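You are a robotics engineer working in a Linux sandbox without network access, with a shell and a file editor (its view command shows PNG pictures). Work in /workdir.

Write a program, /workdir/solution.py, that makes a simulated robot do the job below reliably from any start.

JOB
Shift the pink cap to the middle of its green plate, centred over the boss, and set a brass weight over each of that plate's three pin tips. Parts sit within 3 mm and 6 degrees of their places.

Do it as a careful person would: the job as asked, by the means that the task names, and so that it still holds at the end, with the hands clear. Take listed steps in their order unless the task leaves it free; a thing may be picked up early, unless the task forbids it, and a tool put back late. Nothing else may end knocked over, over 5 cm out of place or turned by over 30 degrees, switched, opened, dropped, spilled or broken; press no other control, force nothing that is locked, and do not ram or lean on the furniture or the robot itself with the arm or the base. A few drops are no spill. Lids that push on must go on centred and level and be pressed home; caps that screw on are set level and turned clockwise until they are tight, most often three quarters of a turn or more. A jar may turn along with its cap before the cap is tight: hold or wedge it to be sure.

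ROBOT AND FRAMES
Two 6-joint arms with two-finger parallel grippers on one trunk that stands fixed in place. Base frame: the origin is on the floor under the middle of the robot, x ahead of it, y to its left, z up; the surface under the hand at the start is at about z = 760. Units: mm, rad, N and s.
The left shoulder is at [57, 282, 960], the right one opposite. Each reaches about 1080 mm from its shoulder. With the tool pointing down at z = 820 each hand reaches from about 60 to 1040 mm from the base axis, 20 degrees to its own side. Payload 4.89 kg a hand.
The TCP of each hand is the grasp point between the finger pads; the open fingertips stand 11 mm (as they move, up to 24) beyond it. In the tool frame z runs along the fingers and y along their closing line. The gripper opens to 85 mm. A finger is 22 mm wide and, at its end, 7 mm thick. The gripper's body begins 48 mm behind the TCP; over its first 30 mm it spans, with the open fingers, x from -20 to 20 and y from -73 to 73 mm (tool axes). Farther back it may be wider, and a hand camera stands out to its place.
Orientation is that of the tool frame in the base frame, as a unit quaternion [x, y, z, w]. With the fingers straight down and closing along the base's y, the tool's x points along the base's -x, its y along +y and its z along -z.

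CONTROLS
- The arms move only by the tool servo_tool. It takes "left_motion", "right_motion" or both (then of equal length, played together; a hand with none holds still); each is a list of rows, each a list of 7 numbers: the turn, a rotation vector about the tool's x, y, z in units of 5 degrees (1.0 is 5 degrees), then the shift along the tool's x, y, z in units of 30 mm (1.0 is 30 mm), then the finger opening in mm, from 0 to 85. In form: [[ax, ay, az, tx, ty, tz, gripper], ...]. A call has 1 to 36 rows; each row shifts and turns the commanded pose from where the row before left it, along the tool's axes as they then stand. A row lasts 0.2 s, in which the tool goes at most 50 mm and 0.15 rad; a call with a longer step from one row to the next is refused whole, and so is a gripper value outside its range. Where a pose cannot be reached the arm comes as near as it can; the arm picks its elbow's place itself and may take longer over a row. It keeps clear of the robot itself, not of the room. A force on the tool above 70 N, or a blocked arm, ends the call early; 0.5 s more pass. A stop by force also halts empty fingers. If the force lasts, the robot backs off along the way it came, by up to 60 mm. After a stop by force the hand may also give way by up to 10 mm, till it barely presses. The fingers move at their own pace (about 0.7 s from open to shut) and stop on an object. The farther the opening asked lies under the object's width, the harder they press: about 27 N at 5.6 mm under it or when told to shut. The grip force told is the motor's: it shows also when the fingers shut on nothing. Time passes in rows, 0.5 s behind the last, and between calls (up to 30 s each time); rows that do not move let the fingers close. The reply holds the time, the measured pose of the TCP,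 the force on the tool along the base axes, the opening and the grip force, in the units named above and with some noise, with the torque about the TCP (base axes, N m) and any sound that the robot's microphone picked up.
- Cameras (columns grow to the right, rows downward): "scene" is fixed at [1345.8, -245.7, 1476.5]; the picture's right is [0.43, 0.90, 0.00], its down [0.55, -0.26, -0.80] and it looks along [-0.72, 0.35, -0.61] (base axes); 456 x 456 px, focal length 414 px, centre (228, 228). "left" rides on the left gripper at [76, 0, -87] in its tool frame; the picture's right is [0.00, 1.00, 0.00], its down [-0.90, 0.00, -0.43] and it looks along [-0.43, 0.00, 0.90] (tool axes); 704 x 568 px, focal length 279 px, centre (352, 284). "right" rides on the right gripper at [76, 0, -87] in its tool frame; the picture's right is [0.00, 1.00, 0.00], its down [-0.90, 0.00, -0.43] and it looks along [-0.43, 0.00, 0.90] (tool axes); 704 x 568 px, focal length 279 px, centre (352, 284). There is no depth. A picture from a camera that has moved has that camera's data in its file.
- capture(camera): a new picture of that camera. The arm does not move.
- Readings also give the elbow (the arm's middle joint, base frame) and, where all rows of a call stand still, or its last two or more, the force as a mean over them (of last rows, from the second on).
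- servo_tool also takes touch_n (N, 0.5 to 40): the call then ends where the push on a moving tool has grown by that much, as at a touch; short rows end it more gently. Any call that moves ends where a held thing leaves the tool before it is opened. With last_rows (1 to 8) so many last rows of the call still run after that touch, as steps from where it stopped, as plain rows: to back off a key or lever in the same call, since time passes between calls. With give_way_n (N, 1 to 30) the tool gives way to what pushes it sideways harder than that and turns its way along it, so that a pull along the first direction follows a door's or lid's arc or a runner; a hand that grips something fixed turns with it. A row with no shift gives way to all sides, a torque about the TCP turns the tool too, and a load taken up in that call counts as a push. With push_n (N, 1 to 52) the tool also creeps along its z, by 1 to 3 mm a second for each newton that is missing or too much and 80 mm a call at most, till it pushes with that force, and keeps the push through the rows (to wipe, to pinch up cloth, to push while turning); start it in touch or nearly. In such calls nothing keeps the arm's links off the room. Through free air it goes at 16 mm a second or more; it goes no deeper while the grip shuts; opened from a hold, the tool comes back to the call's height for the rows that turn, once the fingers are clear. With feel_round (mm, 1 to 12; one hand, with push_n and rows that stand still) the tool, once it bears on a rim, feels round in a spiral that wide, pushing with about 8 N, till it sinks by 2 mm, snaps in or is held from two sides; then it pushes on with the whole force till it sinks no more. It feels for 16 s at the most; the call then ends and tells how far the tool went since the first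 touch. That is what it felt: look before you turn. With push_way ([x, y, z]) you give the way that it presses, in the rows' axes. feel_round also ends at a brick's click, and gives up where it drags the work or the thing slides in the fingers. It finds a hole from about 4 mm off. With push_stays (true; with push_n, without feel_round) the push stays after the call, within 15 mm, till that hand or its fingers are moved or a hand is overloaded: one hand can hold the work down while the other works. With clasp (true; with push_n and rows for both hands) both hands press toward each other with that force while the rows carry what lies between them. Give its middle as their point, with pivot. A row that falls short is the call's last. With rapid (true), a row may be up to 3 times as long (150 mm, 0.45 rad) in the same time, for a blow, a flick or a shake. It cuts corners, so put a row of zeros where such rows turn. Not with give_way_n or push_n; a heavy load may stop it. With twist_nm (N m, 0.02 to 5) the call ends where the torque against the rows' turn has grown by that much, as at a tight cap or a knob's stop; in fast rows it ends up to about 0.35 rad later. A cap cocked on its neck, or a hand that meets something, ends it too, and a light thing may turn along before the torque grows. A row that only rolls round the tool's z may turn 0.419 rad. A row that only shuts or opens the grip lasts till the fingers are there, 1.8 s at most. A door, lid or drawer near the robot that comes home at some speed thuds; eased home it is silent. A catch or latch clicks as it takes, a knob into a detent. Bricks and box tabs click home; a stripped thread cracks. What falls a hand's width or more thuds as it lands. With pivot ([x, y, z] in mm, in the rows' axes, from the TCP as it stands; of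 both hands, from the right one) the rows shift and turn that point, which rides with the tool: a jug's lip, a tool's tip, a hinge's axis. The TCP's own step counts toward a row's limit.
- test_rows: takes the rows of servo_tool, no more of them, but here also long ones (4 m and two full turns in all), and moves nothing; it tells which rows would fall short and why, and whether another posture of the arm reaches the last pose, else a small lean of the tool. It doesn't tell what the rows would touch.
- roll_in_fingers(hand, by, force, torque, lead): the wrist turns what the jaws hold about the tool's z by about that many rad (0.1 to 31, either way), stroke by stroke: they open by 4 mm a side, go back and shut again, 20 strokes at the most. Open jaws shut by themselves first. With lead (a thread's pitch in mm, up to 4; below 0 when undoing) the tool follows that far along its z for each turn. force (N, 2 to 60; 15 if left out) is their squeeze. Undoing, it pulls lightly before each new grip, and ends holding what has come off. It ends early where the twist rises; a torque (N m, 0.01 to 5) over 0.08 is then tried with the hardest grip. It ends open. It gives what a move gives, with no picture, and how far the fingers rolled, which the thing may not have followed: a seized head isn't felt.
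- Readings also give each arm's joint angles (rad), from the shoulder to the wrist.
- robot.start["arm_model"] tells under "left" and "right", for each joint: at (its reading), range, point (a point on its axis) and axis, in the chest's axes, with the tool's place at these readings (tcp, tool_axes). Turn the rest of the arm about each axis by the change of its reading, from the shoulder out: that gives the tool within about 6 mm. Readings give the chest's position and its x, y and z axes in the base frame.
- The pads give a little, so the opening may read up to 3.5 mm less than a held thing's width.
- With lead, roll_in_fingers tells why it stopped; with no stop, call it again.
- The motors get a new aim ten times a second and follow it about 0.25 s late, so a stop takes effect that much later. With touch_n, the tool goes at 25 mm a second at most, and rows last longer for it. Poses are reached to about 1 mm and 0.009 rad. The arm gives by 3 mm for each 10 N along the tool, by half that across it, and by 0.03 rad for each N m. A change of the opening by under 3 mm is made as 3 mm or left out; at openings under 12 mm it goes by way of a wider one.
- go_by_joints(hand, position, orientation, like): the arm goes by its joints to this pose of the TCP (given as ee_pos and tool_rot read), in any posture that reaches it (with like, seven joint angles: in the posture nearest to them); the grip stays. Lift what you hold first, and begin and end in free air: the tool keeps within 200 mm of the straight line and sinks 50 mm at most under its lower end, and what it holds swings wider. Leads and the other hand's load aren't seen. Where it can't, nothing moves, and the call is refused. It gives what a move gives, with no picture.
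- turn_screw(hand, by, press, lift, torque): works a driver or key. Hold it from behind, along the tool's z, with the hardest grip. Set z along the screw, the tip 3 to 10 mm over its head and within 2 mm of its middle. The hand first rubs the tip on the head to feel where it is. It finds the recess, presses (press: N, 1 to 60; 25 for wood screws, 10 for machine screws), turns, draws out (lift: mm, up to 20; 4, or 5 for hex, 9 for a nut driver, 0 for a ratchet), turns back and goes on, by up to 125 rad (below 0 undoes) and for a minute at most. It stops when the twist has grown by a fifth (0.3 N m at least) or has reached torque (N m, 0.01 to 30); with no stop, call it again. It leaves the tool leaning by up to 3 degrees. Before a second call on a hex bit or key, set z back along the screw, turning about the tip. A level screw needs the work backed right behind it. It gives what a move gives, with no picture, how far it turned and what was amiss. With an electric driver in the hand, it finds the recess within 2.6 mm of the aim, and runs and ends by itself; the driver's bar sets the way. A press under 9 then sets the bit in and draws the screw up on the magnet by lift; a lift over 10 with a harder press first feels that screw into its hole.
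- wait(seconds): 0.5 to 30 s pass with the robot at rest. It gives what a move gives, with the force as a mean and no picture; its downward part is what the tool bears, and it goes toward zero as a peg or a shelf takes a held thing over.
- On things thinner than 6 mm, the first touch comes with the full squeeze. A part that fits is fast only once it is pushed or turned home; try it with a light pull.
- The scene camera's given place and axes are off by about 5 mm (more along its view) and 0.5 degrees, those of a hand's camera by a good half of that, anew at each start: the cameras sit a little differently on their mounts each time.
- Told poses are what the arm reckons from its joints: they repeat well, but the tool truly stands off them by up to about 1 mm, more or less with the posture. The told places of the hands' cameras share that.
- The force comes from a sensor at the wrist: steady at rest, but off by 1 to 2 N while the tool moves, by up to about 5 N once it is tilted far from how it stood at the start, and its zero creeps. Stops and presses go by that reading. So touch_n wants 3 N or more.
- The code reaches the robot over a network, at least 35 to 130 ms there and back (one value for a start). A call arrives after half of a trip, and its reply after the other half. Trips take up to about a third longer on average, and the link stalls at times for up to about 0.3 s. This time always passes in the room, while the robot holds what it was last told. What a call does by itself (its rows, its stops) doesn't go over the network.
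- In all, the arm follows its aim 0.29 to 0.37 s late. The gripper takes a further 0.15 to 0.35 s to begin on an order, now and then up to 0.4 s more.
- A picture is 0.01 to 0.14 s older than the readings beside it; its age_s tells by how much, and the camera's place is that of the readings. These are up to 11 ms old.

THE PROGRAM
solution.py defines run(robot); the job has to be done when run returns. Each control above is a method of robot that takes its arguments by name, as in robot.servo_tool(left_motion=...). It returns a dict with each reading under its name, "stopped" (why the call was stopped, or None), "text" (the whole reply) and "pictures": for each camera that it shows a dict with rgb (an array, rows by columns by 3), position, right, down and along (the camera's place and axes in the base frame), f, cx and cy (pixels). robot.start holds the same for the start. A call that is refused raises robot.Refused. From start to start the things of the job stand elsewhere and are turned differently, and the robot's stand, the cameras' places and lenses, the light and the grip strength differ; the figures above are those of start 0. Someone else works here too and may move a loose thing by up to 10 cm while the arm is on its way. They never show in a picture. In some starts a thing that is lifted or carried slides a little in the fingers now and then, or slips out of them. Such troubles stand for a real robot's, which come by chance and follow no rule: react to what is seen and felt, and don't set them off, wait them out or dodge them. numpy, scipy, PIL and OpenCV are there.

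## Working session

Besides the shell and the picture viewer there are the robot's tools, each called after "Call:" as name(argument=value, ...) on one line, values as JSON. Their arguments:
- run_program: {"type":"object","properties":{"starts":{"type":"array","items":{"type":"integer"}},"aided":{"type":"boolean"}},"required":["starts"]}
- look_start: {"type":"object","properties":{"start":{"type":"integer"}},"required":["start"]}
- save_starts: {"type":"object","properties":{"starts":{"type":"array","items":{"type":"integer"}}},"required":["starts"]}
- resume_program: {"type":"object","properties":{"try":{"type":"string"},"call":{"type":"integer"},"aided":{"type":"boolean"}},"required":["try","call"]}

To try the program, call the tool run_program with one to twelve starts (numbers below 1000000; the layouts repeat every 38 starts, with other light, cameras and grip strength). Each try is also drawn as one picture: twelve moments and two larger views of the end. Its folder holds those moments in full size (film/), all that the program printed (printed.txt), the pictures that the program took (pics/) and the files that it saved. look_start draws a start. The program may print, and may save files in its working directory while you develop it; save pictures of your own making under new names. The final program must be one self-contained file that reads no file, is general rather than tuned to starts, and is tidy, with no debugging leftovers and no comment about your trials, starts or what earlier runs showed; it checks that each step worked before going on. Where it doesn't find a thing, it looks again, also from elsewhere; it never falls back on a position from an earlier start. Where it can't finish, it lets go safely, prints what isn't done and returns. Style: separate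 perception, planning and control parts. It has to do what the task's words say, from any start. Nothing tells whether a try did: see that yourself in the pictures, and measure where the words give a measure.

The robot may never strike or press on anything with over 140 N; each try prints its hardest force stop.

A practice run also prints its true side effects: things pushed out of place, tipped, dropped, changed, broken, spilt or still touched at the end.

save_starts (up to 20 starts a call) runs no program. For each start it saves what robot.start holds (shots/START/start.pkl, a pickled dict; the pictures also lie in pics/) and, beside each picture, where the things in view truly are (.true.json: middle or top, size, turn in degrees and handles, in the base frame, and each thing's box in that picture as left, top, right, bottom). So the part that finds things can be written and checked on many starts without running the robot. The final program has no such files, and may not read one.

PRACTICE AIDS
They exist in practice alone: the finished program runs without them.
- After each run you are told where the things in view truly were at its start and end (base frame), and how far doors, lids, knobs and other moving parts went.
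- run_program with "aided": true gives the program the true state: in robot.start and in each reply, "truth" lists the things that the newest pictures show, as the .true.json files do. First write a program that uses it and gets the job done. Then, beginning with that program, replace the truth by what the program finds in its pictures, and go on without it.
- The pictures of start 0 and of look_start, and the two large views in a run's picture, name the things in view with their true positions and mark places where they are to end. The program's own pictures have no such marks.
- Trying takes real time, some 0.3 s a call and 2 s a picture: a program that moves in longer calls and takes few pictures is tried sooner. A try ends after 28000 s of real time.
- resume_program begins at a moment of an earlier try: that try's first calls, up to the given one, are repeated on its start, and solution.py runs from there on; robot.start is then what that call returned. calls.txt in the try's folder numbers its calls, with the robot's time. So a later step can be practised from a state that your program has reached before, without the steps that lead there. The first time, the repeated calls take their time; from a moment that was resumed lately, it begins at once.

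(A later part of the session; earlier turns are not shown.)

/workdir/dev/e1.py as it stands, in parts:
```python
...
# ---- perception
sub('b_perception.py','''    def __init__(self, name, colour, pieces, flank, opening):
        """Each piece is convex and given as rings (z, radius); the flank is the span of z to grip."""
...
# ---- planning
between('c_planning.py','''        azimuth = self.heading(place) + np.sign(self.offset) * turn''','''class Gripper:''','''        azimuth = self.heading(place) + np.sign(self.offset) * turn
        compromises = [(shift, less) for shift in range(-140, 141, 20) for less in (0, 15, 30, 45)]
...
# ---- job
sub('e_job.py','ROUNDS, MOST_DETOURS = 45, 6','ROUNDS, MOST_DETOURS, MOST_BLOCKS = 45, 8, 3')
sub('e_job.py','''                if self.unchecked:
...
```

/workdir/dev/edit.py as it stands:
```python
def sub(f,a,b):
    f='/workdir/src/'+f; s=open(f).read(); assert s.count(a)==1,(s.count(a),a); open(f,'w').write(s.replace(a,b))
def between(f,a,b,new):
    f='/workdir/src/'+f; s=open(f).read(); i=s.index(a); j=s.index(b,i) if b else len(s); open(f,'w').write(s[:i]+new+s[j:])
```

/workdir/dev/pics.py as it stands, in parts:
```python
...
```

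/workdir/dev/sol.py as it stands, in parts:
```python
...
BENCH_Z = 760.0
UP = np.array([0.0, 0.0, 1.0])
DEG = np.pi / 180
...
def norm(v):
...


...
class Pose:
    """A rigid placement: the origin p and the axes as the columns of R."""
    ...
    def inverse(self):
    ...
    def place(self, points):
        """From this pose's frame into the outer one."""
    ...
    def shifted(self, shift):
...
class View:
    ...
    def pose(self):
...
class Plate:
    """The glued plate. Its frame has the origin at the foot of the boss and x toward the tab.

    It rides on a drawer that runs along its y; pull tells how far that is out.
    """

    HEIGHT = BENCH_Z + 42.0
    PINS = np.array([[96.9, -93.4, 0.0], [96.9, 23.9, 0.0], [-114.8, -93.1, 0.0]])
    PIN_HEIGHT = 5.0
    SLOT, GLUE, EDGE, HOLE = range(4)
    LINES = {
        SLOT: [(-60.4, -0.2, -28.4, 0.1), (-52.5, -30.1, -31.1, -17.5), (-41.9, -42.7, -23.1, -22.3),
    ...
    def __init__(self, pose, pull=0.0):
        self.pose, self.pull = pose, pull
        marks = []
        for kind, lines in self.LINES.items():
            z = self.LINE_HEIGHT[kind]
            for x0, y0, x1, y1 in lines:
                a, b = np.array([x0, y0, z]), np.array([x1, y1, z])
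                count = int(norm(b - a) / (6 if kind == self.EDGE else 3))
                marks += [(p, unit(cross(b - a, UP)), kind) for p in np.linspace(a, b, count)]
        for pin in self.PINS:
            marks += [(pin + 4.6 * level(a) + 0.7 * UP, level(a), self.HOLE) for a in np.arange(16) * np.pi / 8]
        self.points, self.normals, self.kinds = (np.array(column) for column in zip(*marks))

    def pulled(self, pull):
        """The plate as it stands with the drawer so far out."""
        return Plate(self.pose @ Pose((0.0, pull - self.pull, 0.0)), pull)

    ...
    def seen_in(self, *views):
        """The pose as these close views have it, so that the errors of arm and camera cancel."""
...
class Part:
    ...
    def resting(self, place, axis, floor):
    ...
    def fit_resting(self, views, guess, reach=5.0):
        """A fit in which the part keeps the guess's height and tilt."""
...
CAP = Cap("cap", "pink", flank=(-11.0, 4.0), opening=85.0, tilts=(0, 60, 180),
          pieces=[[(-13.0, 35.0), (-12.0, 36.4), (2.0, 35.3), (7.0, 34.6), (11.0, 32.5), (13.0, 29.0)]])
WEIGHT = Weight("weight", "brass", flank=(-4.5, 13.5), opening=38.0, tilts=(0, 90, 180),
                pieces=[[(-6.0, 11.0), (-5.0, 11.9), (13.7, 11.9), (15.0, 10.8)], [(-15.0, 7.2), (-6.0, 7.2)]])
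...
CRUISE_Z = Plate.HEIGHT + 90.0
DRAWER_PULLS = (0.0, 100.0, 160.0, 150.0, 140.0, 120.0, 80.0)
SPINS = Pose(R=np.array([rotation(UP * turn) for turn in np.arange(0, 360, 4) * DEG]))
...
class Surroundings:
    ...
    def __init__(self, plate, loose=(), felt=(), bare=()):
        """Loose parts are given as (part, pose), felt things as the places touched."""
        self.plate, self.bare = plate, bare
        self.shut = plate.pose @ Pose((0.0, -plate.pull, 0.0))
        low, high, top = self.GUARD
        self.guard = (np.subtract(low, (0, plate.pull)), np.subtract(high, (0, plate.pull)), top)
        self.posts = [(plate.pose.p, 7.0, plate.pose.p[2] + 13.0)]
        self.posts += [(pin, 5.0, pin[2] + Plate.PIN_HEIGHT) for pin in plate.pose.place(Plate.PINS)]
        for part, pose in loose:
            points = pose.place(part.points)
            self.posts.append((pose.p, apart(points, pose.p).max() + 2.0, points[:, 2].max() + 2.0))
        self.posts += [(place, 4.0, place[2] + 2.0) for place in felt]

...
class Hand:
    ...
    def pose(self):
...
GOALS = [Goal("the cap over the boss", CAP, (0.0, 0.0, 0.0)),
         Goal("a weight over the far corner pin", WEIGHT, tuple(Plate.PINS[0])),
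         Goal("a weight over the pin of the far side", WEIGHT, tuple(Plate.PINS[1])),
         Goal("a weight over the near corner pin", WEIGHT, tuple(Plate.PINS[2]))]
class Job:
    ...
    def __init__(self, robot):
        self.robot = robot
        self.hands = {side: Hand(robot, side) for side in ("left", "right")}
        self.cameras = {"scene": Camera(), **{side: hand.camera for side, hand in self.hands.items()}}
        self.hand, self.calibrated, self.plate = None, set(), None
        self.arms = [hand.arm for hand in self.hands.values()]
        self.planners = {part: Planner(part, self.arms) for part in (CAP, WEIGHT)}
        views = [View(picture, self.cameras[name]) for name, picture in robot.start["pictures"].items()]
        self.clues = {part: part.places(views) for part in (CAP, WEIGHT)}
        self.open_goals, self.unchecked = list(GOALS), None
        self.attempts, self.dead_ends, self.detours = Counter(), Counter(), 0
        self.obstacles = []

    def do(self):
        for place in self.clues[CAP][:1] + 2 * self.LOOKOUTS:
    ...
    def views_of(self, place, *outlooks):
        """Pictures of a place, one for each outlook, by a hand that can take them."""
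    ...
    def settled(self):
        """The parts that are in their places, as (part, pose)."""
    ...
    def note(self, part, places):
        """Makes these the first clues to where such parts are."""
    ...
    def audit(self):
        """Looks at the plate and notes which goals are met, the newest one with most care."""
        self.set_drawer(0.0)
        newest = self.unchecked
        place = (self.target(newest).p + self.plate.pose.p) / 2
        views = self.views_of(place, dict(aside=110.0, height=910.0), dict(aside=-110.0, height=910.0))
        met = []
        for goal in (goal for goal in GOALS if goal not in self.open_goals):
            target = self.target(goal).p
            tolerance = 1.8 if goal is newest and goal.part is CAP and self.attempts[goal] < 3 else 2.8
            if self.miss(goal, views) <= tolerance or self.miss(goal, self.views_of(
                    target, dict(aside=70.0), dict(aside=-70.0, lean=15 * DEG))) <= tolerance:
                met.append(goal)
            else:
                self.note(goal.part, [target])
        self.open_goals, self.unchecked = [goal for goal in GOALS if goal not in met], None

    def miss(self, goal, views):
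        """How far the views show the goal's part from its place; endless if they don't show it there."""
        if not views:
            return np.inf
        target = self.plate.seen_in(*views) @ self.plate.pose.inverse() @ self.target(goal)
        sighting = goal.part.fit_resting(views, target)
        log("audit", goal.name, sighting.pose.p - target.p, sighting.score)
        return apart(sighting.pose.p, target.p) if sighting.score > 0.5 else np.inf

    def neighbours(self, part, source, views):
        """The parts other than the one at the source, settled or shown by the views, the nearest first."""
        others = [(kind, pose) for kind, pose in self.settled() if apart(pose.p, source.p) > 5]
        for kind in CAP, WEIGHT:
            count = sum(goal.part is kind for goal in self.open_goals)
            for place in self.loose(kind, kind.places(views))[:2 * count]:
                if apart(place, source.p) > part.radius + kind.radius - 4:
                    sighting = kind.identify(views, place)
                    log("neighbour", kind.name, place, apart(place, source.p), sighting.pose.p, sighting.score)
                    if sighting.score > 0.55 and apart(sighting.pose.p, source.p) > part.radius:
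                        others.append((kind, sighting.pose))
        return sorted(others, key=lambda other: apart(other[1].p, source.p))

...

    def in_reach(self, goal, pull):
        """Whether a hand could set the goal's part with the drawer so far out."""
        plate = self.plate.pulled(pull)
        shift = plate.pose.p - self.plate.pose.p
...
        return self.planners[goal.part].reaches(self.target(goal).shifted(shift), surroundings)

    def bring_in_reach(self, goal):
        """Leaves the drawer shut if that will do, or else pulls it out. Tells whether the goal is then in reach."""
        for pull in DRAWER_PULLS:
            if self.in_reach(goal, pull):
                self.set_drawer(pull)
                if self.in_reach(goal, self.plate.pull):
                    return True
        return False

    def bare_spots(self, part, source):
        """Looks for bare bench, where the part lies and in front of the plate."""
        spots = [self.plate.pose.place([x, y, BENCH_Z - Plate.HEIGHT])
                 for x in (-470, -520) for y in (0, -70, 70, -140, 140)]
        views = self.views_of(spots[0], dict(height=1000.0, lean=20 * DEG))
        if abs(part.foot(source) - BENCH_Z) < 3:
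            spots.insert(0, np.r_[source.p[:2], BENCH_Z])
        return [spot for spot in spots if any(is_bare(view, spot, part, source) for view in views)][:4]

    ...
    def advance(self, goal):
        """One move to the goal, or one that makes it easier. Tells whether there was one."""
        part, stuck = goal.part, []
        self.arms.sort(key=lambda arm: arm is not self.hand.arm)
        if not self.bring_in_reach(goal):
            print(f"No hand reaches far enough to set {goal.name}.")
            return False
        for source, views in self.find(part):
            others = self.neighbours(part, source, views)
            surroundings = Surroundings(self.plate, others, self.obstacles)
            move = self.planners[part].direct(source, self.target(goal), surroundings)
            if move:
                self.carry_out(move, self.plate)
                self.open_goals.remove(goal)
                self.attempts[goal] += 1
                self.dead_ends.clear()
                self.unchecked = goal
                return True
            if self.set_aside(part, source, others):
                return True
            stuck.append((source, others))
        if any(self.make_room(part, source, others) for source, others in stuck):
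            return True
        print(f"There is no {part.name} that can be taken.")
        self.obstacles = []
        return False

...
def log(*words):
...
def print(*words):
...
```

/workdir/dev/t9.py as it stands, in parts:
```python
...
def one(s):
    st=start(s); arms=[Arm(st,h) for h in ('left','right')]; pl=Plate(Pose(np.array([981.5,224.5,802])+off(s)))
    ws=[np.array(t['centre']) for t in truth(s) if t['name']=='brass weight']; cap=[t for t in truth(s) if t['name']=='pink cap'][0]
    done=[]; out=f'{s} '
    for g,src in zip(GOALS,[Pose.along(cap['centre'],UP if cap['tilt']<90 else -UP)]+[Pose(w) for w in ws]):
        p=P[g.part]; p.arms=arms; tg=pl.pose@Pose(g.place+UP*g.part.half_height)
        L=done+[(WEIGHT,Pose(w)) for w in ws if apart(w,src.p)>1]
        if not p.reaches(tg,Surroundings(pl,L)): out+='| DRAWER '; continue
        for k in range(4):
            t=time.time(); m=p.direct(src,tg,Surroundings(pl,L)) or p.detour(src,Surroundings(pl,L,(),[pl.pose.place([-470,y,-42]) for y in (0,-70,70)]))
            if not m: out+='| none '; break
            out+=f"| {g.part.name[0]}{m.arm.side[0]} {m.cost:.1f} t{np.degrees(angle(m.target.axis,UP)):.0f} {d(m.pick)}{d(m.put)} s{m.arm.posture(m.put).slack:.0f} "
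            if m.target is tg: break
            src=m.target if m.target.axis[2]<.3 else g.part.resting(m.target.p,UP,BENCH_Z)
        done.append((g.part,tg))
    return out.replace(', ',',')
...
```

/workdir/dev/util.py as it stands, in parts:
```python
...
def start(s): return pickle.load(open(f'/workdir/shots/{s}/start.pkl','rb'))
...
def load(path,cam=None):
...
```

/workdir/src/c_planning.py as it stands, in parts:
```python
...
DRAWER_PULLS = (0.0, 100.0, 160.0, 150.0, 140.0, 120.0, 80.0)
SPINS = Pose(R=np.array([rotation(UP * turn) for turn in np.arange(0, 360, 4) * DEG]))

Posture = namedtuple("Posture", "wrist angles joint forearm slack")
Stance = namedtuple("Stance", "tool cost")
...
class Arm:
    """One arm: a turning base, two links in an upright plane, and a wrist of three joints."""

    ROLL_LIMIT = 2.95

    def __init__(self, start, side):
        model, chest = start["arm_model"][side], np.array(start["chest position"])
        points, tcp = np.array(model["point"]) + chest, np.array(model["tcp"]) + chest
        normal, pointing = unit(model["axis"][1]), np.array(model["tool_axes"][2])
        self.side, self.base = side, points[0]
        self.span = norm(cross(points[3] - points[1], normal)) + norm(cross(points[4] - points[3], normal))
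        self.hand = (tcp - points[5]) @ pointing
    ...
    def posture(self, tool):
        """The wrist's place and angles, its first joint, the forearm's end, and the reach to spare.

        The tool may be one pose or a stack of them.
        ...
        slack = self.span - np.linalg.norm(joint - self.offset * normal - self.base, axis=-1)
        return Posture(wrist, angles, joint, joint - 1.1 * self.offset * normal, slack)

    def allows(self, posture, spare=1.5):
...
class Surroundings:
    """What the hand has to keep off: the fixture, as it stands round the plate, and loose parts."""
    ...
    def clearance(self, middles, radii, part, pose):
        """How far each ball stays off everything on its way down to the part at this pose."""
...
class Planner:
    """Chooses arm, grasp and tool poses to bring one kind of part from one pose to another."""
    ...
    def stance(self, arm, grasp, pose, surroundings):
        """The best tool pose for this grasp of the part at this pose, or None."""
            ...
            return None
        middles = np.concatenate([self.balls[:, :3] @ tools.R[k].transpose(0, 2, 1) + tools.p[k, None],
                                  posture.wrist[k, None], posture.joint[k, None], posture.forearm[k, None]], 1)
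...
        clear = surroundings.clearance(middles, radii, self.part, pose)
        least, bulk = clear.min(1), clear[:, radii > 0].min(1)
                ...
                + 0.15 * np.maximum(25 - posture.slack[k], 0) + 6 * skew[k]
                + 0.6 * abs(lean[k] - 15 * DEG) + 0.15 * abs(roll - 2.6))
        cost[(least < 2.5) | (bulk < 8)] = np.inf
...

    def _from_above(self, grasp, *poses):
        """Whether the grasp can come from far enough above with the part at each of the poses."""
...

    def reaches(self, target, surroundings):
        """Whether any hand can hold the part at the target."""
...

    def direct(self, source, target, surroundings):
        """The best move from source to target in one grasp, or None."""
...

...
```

```bash
cd /workdir; ls runs/024_start194/film; python dev/pics.py 024_start194:4,6,38,40
```

```text
00_0s.png
01_90s.png
02_155s.png
03_305s.png
04_481s.png
05_711s.png
06_794s.png
07_897s.png
08_1060s.png
09_1144s.png
10_1166s.png
11_1297s.png
```

View /tmp/a.png

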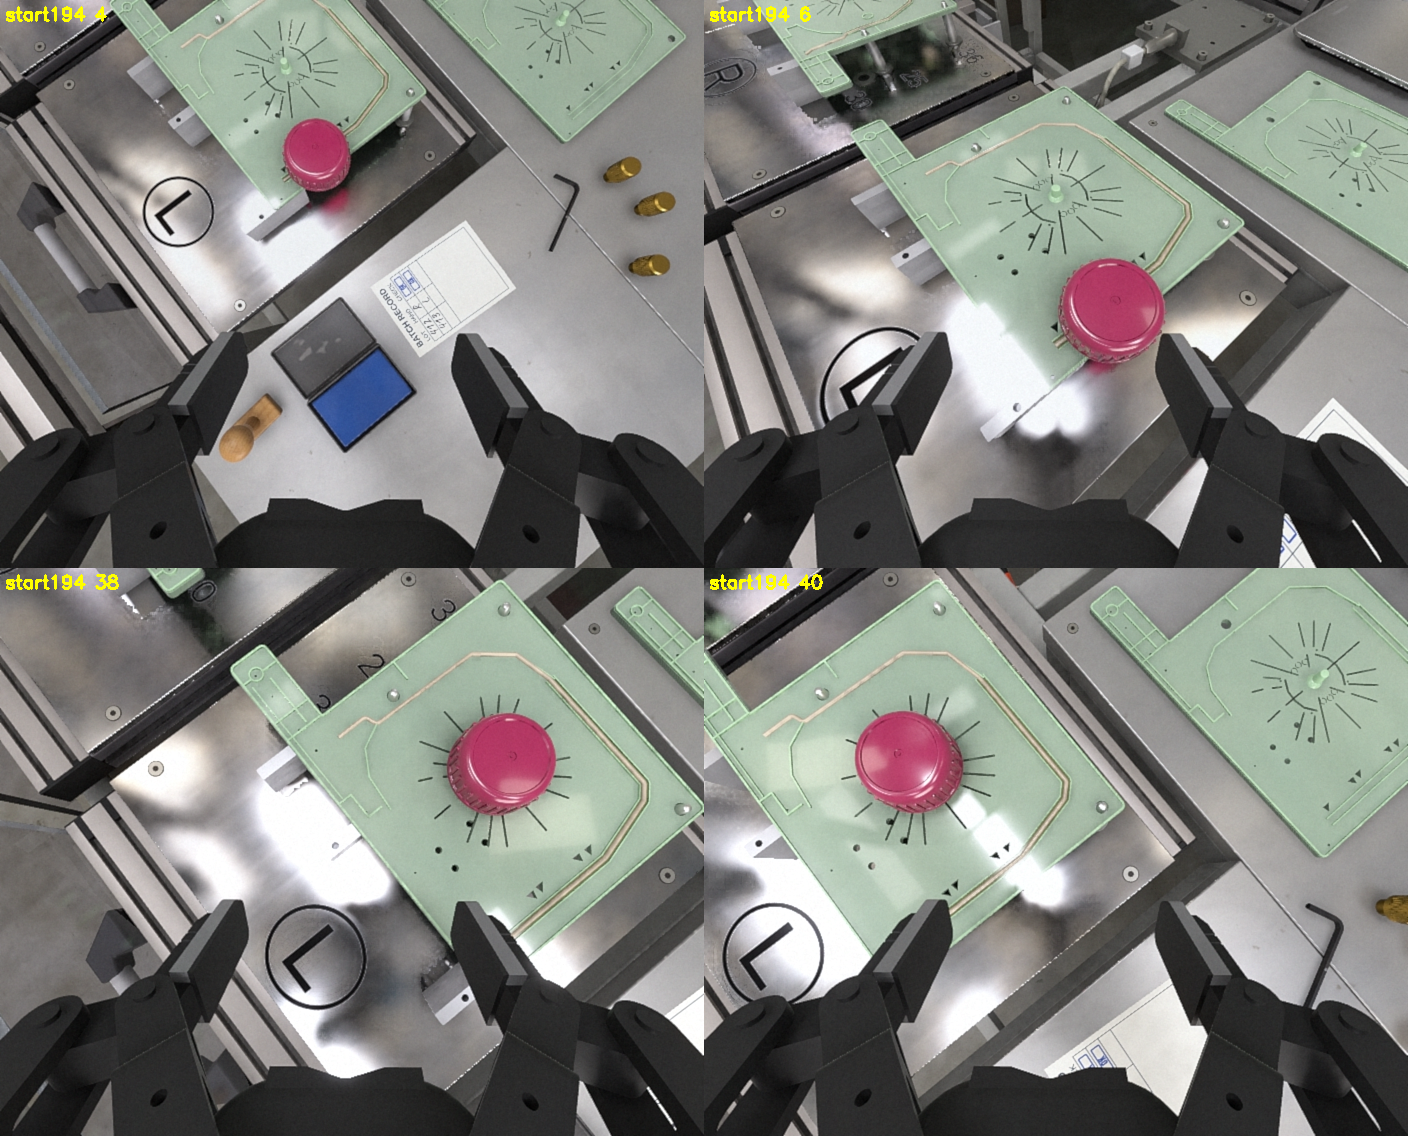

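```bash
cd /workdir; python - <<'EOF'
import cv2,numpy as np,glob
fs=sorted(glob.glob('runs/024_start194/film/*.png'))
ims=[cv2.resize(cv2.imread(fs[i]),None,fx=1.5,fy=1.5,interpolation=cv2.INTER_CUBIC) for i in (0,2,7,8)]
cv2.imwrite('/tmp/a.png',np.vstack([np.hstack(ims[:2]),np.hstack(ims[2:])]))
EOF
grep -n "def \|^class" dev/kin.py | head; python - <<'EOF'
import pickle,numpy as np
st=pickle.load(open('/workdir/shots/4/start.pkl','rb')); m=st['arm_model']['left']
for k,v in m.items(): print(k,np.round(v,2).tolist())
EOF
```

```text
4:def unit(v): return v/np.linalg.norm(v)
5:def tool(yaw=0, tilt=0, roll=0):
7:class Arm:
8:    def __init__(s,start,side):
14:    def ik(s,p,R):
at [-0.07, 0.19, 0.0, 1.65, 1.84, 1.57, -0.07]
range [[-2.97, 2.97], [-1.66, 1.95], [0.0, 0.0], [0.03, 2.86], [-1.15, 4.76], [-2.97, 2.97], [-3.05, 3.05]]
point [[60.0, 420.0, 0.0], [70.1, 282.4, 0.0], [70.1, 282.4, 0.0], [138.6, 418.8, 417.7], [515.5, 446.5, 313.6], [524.8, 319.9, 313.6], [624.7, 327.1, 213.7]]
axis [[0.0, 0.0, -1.0], [-0.07, 1.0, 0.0], [0.0, 0.0, 0.0], [-0.07, 1.0, 0.0], [0.07, -1.0, 0.0], [1.0, 0.07, 0.0], [-0.0, 0.0, 1.0]]Traceback (most recent call last):
  File "<stdin>", line 3, in <module>
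    return _wrapfunc(a, 'round', decimals=decimals, out=out)
    return _wrapit(obj, method, *args, **kwds)
    result = getattr(arr, method)(*args, **kwds)
numpy._core._exceptions._UFuncOutputCastingError: Cannot cast ufunc 'multiply' output from dtype('float64') to dtype('bool') with casting rule 'same_kind'
```

View /tmp/a.png

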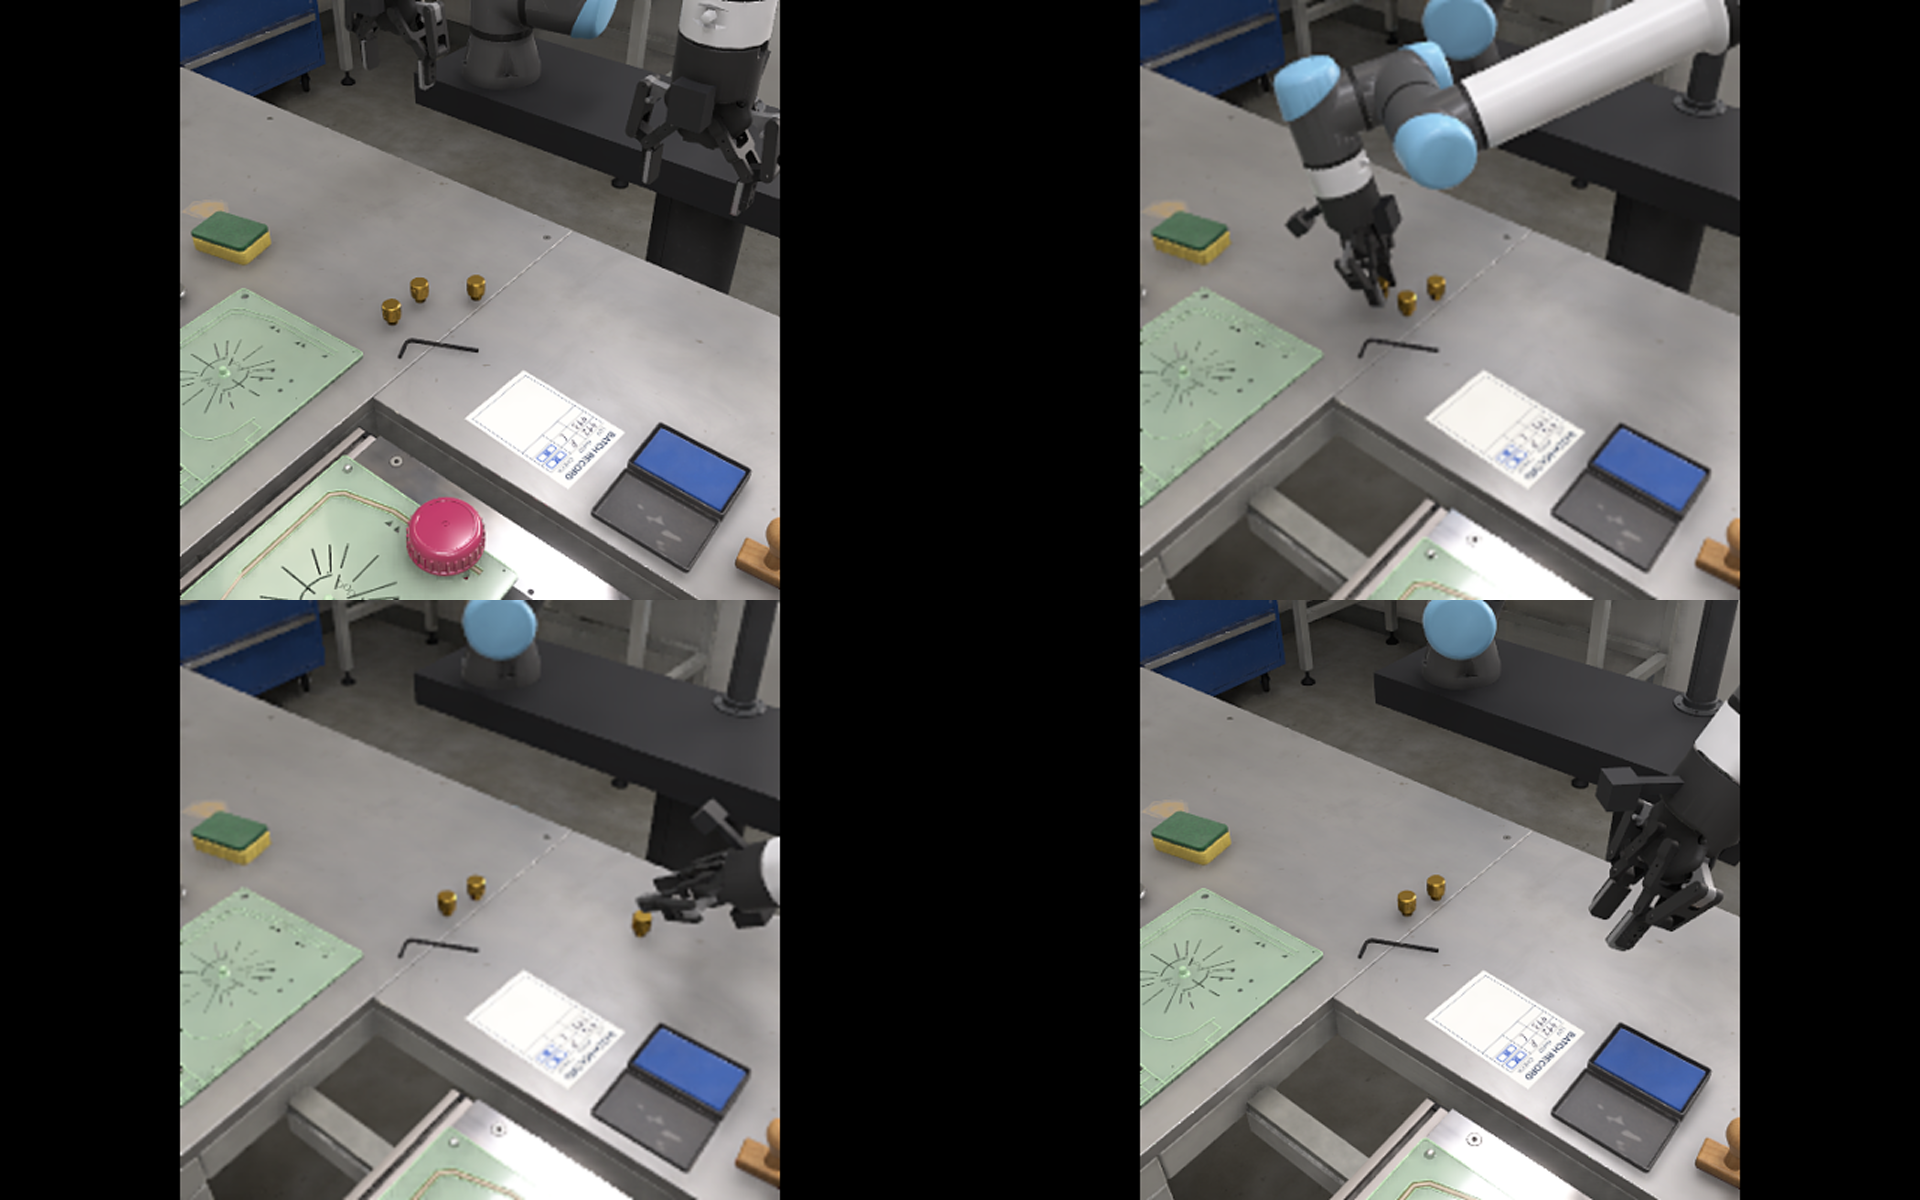

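```bash
cd /workdir/dev; cat > /tmp/e.py <<'EOF'
from edit import *
sub('c_planning.py','ROLL_LIMIT = 2.95','ROLL_LIMIT = 3.02')
sub('c_planning.py','Posture = namedtuple("Posture", "wrist angles joint forearm slack")','Posture = namedtuple("Posture", "wrist angles joint normal slack")')
sub('c_planning.py','''        """The wrist's place and angles, its first joint, the forearm's end, and the reach to spare.''','''        """The wrist's place and angles, its first joint, the normal of the arm's plane and the reach to spare.''')
sub('c_planning.py','''        return Posture(wrist, angles, joint, joint - 1.1 * self.offset * normal, slack)
''','''        return Posture(wrist, angles, joint, normal, slack)

    def balls(self, posture):
        """Middles and radii of balls that cover the wrist, the forearm's end and the housing beside that."""
        ends = [posture.joint - share * self.offset * posture.normal for share in (0.0, 0.95, 1.1)]
        return np.stack([posture.wrist, *ends], -2), np.array([62.0, 62.0, 60.0, 42.0])
''')
sub('c_planning.py','''        middles = np.concatenate([self.balls[:, :3] @ tools.R[k].transpose(0, 2, 1) + tools.p[k, None],
                                  posture.wrist[k, None], posture.joint[k, None], posture.forearm[k, None]], 1)
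        radii = np.r_[self.balls[:, 3], 62.0, 62.0, 65.0]
''','''        middles, radii = arm.balls(posture)
        middles = np.concatenate([middles[k], self.balls[:, :3] @ tools.R[k].transpose(0, 2, 1) + tools.p[k, None]], 1)
        radii = np.r_[radii, self.balls[:, 3]]
''')
sub('c_planning.py','''0.15 * abs(roll - 2.6))''','''0.15 * abs(roll - 2.6) + 10 * np.maximum(abs(roll) - 2.92, 0))''')
between('c_planning.py','    def reaches(self','    def direct(self','''    def reaches(self, source, target, surroundings):
        """Whether there is any move from source to target in one grasp."""
        return any(all(self.stance(arm, grasp.tool, pose, surroundings) for pose in (target, source))
                   for grasp in self.grasps if self._from_above(grasp.tool, source, target) for arm in self.arms)

''')
sub('c_planning.py','np.arange(0, 360, 4)','np.arange(0, 360, 3)')
EOF
PYTHONPATH=. python /tmp/e.py; sh build.sh; cat > t27.py <<'EOF'
from util import *
def d(T): return (round(np.degrees(np.arctan2(T.R[1,0],T.R[0,0]))),round(np.degrees(np.arcsin(T.R[2,0]))))
st=start(4); arms=[Arm(st,h) for h in ('left','right')]; P=Planner(WEIGHT,arms)
def one(a):
    b,gi,pull=a; g=GOALS[gi]
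    pl=Plate(Pose(b)).pulled(pull); tg=pl.pose@Pose(g.place+UP*15); S=Surroundings(pl,[(CAP,pl.pose@Pose(UP*13))]+[(WEIGHT,pl.pose@Pose(GOALS[1].place+UP*15))]*(gi==2))
    t=time.time(); m=P.direct(Pose((634,-122,775)),tg,S)
    if not m: return f'{b} {gi} {pull} none {time.time()-t:.1f}'
    p=m.arm.posture(m.put); mid,r=m.arm.balls(p)
    return f'{b} {gi} {pull} {m.cost:.1f} {d(m.pick)} {d(m.put)} slack {p.slack:.1f} roll {p.angles[2]:.2f} {S.clearance(mid,r,WEIGHT,tg).round()} {time.time()-t:.1f}'
from multiprocessing import Pool
for o in Pool(2).imap(one,[(b,gi,pull) for b in ((1031.5,124,802),(1033,122.5,801.3)) for gi,pulls in ((1,(150,159,170)),(2,(0,40,60,80,100,120,140,159))) for pull in pulls]): print(o)
EOF
python t27.py
```

```text
(1031.5, 124, 802) 1 150 9.3 (-72, 55) (-18, 55) slack 1.9 roll -2.98 [82. 25. 20. 18.] 0.9
(1031.5, 124, 802) 1 159 8.2 (-75, 55) (-18, 55) slack 2.1 roll -2.98 [81. 23. 12. 10.] 0.9
(1031.5, 124, 802) 1 170 8.1 (-75, 55) (-15, 55) slack 4.7 roll -3.01 [81. 23. 12. 10.] 0.9
(1031.5, 124, 802) 2 0 none 0.8
(1031.5, 124, 802) 2 40 8.8 (-75, 55) (-18, 55) slack 1.7 roll -2.98 [81. 26. 14. 12.] 0.9
(1031.5, 124, 802) 2 60 none 0.9
(1031.5, 124, 802) 2 80 none 0.9
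(1031.5, 124, 802) 2 100 10.2 (-72, 55) (9, 55) slack 2.3 roll 3.00 [82. 27. 29. 47.] 0.9
(1031.5, 124, 802) 2 120 8.9 (-75, 55) (9, 55) slack 4.9 roll 3.02 [81. 26. 28. 30.] 1.0
(1031.5, 124, 802) 2 140 8.2 (-66, 50) (9, 50) slack 1.6 roll 3.02 [97. 44. 11.  8.] 1.0
(1031.5, 124, 802) 2 159 8.4 (-75, 55) (15, 55) slack 4.8 roll 2.97 [81. 24. 16. 14.] 1.0
(1033, 122.5, 801.3) 1 150 10.0 (-72, 55) (-18, 55) slack 2.9 roll -2.99 [82. 24. 19. 17.] 0.8
(1033, 122.5, 801.3) 1 159 9.2 (-72, 55) (-18, 55) slack 2.0 roll -2.98 [82. 25. 12. 10.] 0.8
(1033, 122.5, 801.3) 1 170 8.4 (-75, 55) (-15, 55) slack 2.9 roll -3.01 [81. 23. 12. 10.] 0.8
(1033, 122.5, 801.3) 2 0 none 0.9
(1033, 122.5, 801.3) 2 40 9.3 (-72, 55) (-18, 55) slack 1.6 roll -2.98 [82. 28. 13. 11.] 0.9
(1033, 122.5, 801.3) 2 60 none 0.9
(1033, 122.5, 801.3) 2 80 none 0.9
(1033, 122.5, 801.3) 2 100 11.0 (-72, 55) (9, 55) slack 3.0 roll 3.00 [82. 27. 29. 47.] 0.9
(1033, 122.5, 801.3) 2 120 9.2 (-75, 55) (9, 55) slack 3.1 roll 3.01 [81. 26. 28. 30.] 1.0
(1033, 122.5, 801.3) 2 140 8.9 (-75, 55) (12, 55) slack 3.4 roll 2.99 [81. 26. 23. 21.] 1.0
(1033, 122.5, 801.3) 2 159 8.7 (-75, 55) (15, 55) slack 2.9 roll 2.96 [81. 24. 16. 14.] 1.0
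```

```bash
cd /workdir/dev; cat > /tmp/e.py <<'EOF'
from edit import *
sub('b_perception.py','''        self.pose, self.pull = pose, pull
        marks = []''','''        self.pose, self.pull, self.shut = pose, pull, pose @ Pose((0.0, -pull, 0.0))
        marks = []''')
sub('b_perception.py','''It rides on a drawer that runs along its y; pull tells how far that is out.''','''It rides on a drawer that runs along its y: pull tells how far that is out, shut is the pose with it home.''')
sub('b_perception.py','''        return Plate(self.pose @ Pose((0.0, pull - self.pull, 0.0)), pull)''','''        return Plate(self.shut @ Pose((0.0, pull, 0.0)), pull)''')
sub('c_planning.py','''        self.plate, self.bare = plate, bare
        self.shut = plate.pose @ Pose((0.0, -plate.pull, 0.0))
''','''        self.plate, self.shut, self.bare = plate, plate.shut, bare
''')
sub('c_planning.py','''DRAWER_PULLS = (0.0, 100.0, 160.0, 150.0, 140.0, 120.0, 80.0)''','''DRAWER_PULLS = (0.0, 160.0, 140.0, 120.0, 100.0, 80.0)
REST_SPOTS = [(x, y, BENCH_Z - Plate.HEIGHT) for x in (-470, -520) for y in (0, -70, 70, -140, 140)]  # from the plate''')
between('e_job.py','        spots = [self.plate.pose.place([x, y','        views = self.views_of(spots[0]','''        spots = list(self.plate.shut.place(REST_SPOTS))
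''')
between('e_job.py','    def in_reach(self','    def bring_in_reach','''    def in_reach(self, goal, pull):
        """Whether a hand could bring the goal's part from the bench to its place with the drawer so far out."""
        plate = self.plate.pulled(pull)
        shift = plate.pose.p - self.plate.pose.p
        surroundings = Surroundings(plate, [(part, pose.shifted(shift)) for part, pose in self.settled()])
        source = goal.part.resting(plate.shut.place(REST_SPOTS[0]), UP, BENCH_Z)
        return self.planners[goal.part].reaches(source, self.target(goal).shifted(shift), surroundings)

''')
between('e_job.py','        met = []\n','    def neighbours','''        met = []
        for goal in (goal for goal in GOALS if goal not in self.open_goals):
            target, miss = self.target(goal).p, self.miss(goal, views)
            fresh_cap = goal is newest and goal.part is CAP
            tolerance = 1.7 if fresh_cap and self.attempts[goal] < 3 else 2.8
            if norm(miss) > tolerance:
                miss = self.miss(goal, self.views_of(target, dict(aside=70.0), dict(aside=-70.0, lean=15 * DEG)))
            if norm(miss) <= tolerance:
                met.append(goal)
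            else:
                self.note(goal.part, [target])
                if fresh_cap and norm(miss) < 5:
                    self.allowance[goal] -= 0.8 * miss
        self.open_goals, self.unchecked = [goal for goal in GOALS if goal not in met], None

    def miss(self, goal, views):
        """The level shift from the goal's place to where the views show its part; endless if they don't."""
        if views:
            target = self.plate.seen_in(*views) @ self.plate.pose.inverse() @ self.target(goal)
            sighting = goal.part.fit_resting(views, target)
            log("audit", goal.name, sighting.pose.p - target.p, sighting.score)
            if sighting.score > 0.5:
                return (sighting.pose.p - target.p) * [1, 1, 0]
        return np.full(3, np.inf)

''')
sub('e_job.py','''        self.obstacles = []

    def do''','''        self.allowance = {goal: np.zeros(3) for goal in GOALS}  # aims off, against a miss that was seen
        self.obstacles = []

    def do''')
sub('e_job.py','''            move = self.planners[part].direct(source, self.target(goal), surroundings)''','''            move = self.planners[part].direct(source, self.target(goal).shifted(self.allowance[goal]), surroundings)''')
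EOF
PYTHONPATH=. python /tmp/e.py; sh build.sh; sed -i 's/p.reaches(tg,/p.reaches(Pose(pl.pose.place([-470,0,-42+g.part.half_height])),tg,/' t9.py; python t9.py 2 4 8 13 15 24 0 10 14| cut -c1-260; cd ..;  cat dev/sol.py dev/hook.py > solution.py
```

```text
2 | cl 5.3 t0 (-39,15)(-27,15) s26 | wl 4.5 t0 (-66,50)(-27,50) s13 | wl 2.1 t0 (-72,40)(-21,40) s26 | wl 0.8 t0 (-69,0)(-45,0) s44 
4 | cl 6.6 t0 (-33,35)(-39,35) s26 | DRAWER | DRAWER | wl 1.4 t0 (-60,15)(-45,15) s41 
8 | cl 6.7 t0 (-45,25)(-42,25) s27 | wr 9.8 t0 (78,55)(27,55) s2 | wl 4.1 t0 (-81,50)(-27,50) s18 | wl 1.4 t0 (-72,15)(-51,15) s61 
13 | cl 1.2 t180 (-90,-15)(-54,-15) s323 | cl 4.6 t60 (-75,-50)(120,70) s104 | cl 5.7 t0 (-48,20)(-39,20) s26 | wl 7.4 t0 (-75,55)(-30,55) s4 | wl 2.4 t0 (-57,45)(-24,45) s25 | wl 0.9 t0 (-72,0)(-48,0) s25 
15 | cl 1.1 t180 (-42,15)(-48,15) s455 | cl 4.6 t60 (-75,-50)(120,70) s104 | cl 5.7 t0 (-48,20)(-39,20) s26 | wl 7.4 t0 (-81,55)(-30,55) s4 | wl 2.1 t0 (-72,45)(-24,45) s25 | wl 0.9 t0 (-69,0)(-48,0) s25 
24 | cl 6.7 t0 (-33,25)(-21,25) s25 | DRAWER | wl 6.1 t0 (-57,50)(-18,50) s4 | wl 1.1 t0 (-57,5)(-42,5) s32 
0 | cl 5.3 t0 (-39,15)(-33,15) s35 | wl 2.9 t0 (-51,50)(-30,50) s26 | wl 1.9 t0 (-87,40)(-27,40) s31 | wl 0.8 t0 (-60,0)(-42,0) s62 
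10 | cl 1.2 t180 (-33,5)(-30,5) s479 | cl 4.6 t60 (-60,-50)(120,70) s200 | cl 5.0 t0 (-30,10)(-21,10) s25 | wl 2.0 t0 (-51,45)(-33,45) s26 | wl 2.0 t0 (-60,35)(-24,35) s25 | wl 0.8 t0 (-57,0)(-39,0) s77 
14 | cl 4.8 t0 (-126,5)(-39,5) s32 | wl 1.7 t0 (-78,35)(-36,35) s25 | wl 1.7 t0 (-75,25)(-30,25) s26 | wl 0.8 t0 (-54,0)(-45,0) s89 
```

Call:
run_program(starts=[232,270,214])

```text
start 232: the program ran to its end; ended at 409 s after 160 calls; force stops 0; side effects: none; picture: runs/025_start232/film.png
truly, at the start (base frame, mm): pink cap middle [921.0, 164.0, 817.0], turned 55.0 degrees; brass weight middle [690.0, -122.0, 775.0], turned -71.0 degrees; brass weight middle [634.0, -124.0, 775.0], turned -59.0 degrees; brass weight middle [584.0, -67.0, 775.0], turned -69.0 degrees; ink pad middle [715.0, 295.0, 768.0], turned -90.0 degrees; batch card middle [715.0, 135.0, 760.0], its own corners [[658.0, 65.0, 760.0], [762.0, 57.0, 760.0], [773.0, 205.0, 760.0], [668.0, 212.0, 760.0]], 100% lying open; hex key middle [700.0, -35.0, 762.0], turned -65.0 degrees
truly, at the end (base frame, mm): pink cap middle [1032.0, 124.0, 815.0], turned 42.0 degrees; brass weight middle [1128.0, 147.0, 817.0], turned 25.0 degrees; brass weight middle [917.0, 30.0, 817.0], turned -54.0 degrees; brass weight middle [1128.0, 31.0, 817.0], turned -5.0 degrees
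truly, parts that move: short fixture drawer slides from 0 (shut) to 420 (open) mm: 0 at the start, 0 to 162 on the way, 0 at the end
Trouble: stopped in row 5 (left hand): the held thing left the tool; the commanded pose is now the measured on
Trouble: the weight is no longer where it was seen.
Done: the cap and the three weights are in place.

start 270: the program ran to its end; ended at 364 s after 137 calls; force stops 0; side effects: none; picture: runs/025_start270/film.png
truly, at the start (base frame, mm): pink cap middle [921.0, 164.0, 817.0], turned 55.0 degrees; brass weight middle [690.0, -122.0, 775.0], turned -71.0 degrees; brass weight middle [634.0, -124.0, 775.0], turned -59.0 degrees; brass weight middle [584.0, -67.0, 775.0], turned -69.0 degrees; ink pad middle [715.0, 295.0, 768.0], turned -90.0 degrees; batch card middle [715.0, 135.0, 760.0], its own corners [[658.0, 65.0, 760.0], [762.0, 57.0, 760.0], [773.0, 205.0, 760.0], [668.0, 212.0, 760.0]], 100% lying open; rubber stamp middle [735.0, 410.0, 799.0], turned -85.0 degrees; hex key middle [700.0, -35.0, 762.0], turned -65.0 degrees; sponge middle [710.0, -420.0, 776.0]; blank left-hand green plate middle [923.0, -211.0, 767.0], turned -88.0 degrees
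truly, at the end (base frame, mm): pink cap middle [1032.0, 123.0, 815.0], turned 63.0 degrees; brass weight middle [1128.0, 31.0, 817.0], turned 7.0 degrees; brass weight middle [1128.0, 148.0, 817.0], turned 30.0 degrees; brass weight middle [917.0, 30.0, 817.0], turned -56.0 degrees
truly, parts that move: short fixture drawer slides from 0 (shut) to 420 (open) mm: 0 at the start, 0 to 158.7 on the way, 0 at the end
Done: the cap and the three weights are in place.

start 214: the program ran to its end; ended at 363 s after 161 calls; force stops 0; side effects: none; picture: runs/025_start214/film.png
truly, at the start (base frame, mm): pink cap middle [910.0, 254.0, 816.0], turned 123.0 degrees; brass weight middle [675.0, -45.0, 775.0], turned 155.0 degrees; brass weight middle [614.0, -154.0, 775.0], turned 55.0 degrees; brass weight middle [602.0, -21.0, 775.0], turned -87.0 degrees; batch card middle [715.0, 235.0, 760.0], its own corners [[658.0, 165.0, 760.0], [762.0, 157.0, 760.0], [773.0, 305.0, 760.0], [668.0, 312.0, 760.0]], 100% lying open; ink pad middle [715.0, 395.0, 768.0], turned -90.0 degrees; sponge middle [710.0, -320.0, 776.0]; hex key middle [700.0, 65.0, 762.0], turned -65.0 degrees; rubber stamp middle [735.0, 510.0, 799.0], turned -85.0 degrees
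truly, at the end (base frame, mm): pink cap middle [1031.0, 224.0, 815.0], turned 144.0 degrees; brass weight middle [1128.0, 131.0, 817.0], turned -49.0 degrees; brass weight middle [917.0, 130.0, 817.0], turned 80.0 degrees; brass weight middle [1128.0, 247.0, 817.0], turned -45.0 degrees
truly, parts that move: short fixture drawer slides from 0 (shut) to 420 (open) mm: 0 at the start, 0 to 159.2 on the way, 0 at the end; bench scale tare button slides from 0 (shut) to 2 (open) mm: -0 at the start, -0 to -0 on the way, -0 at the end
Trouble: stopped in row 10 (left hand): the held thing left the tool; the commanded pose is now the measured o
Trouble: stopped in row 5 (left hand): the held thing left the tool; the commanded pose is now the measured on
Trouble: the weight is no longer where it was seen.
Done: the cap and the three weights are in place.
```

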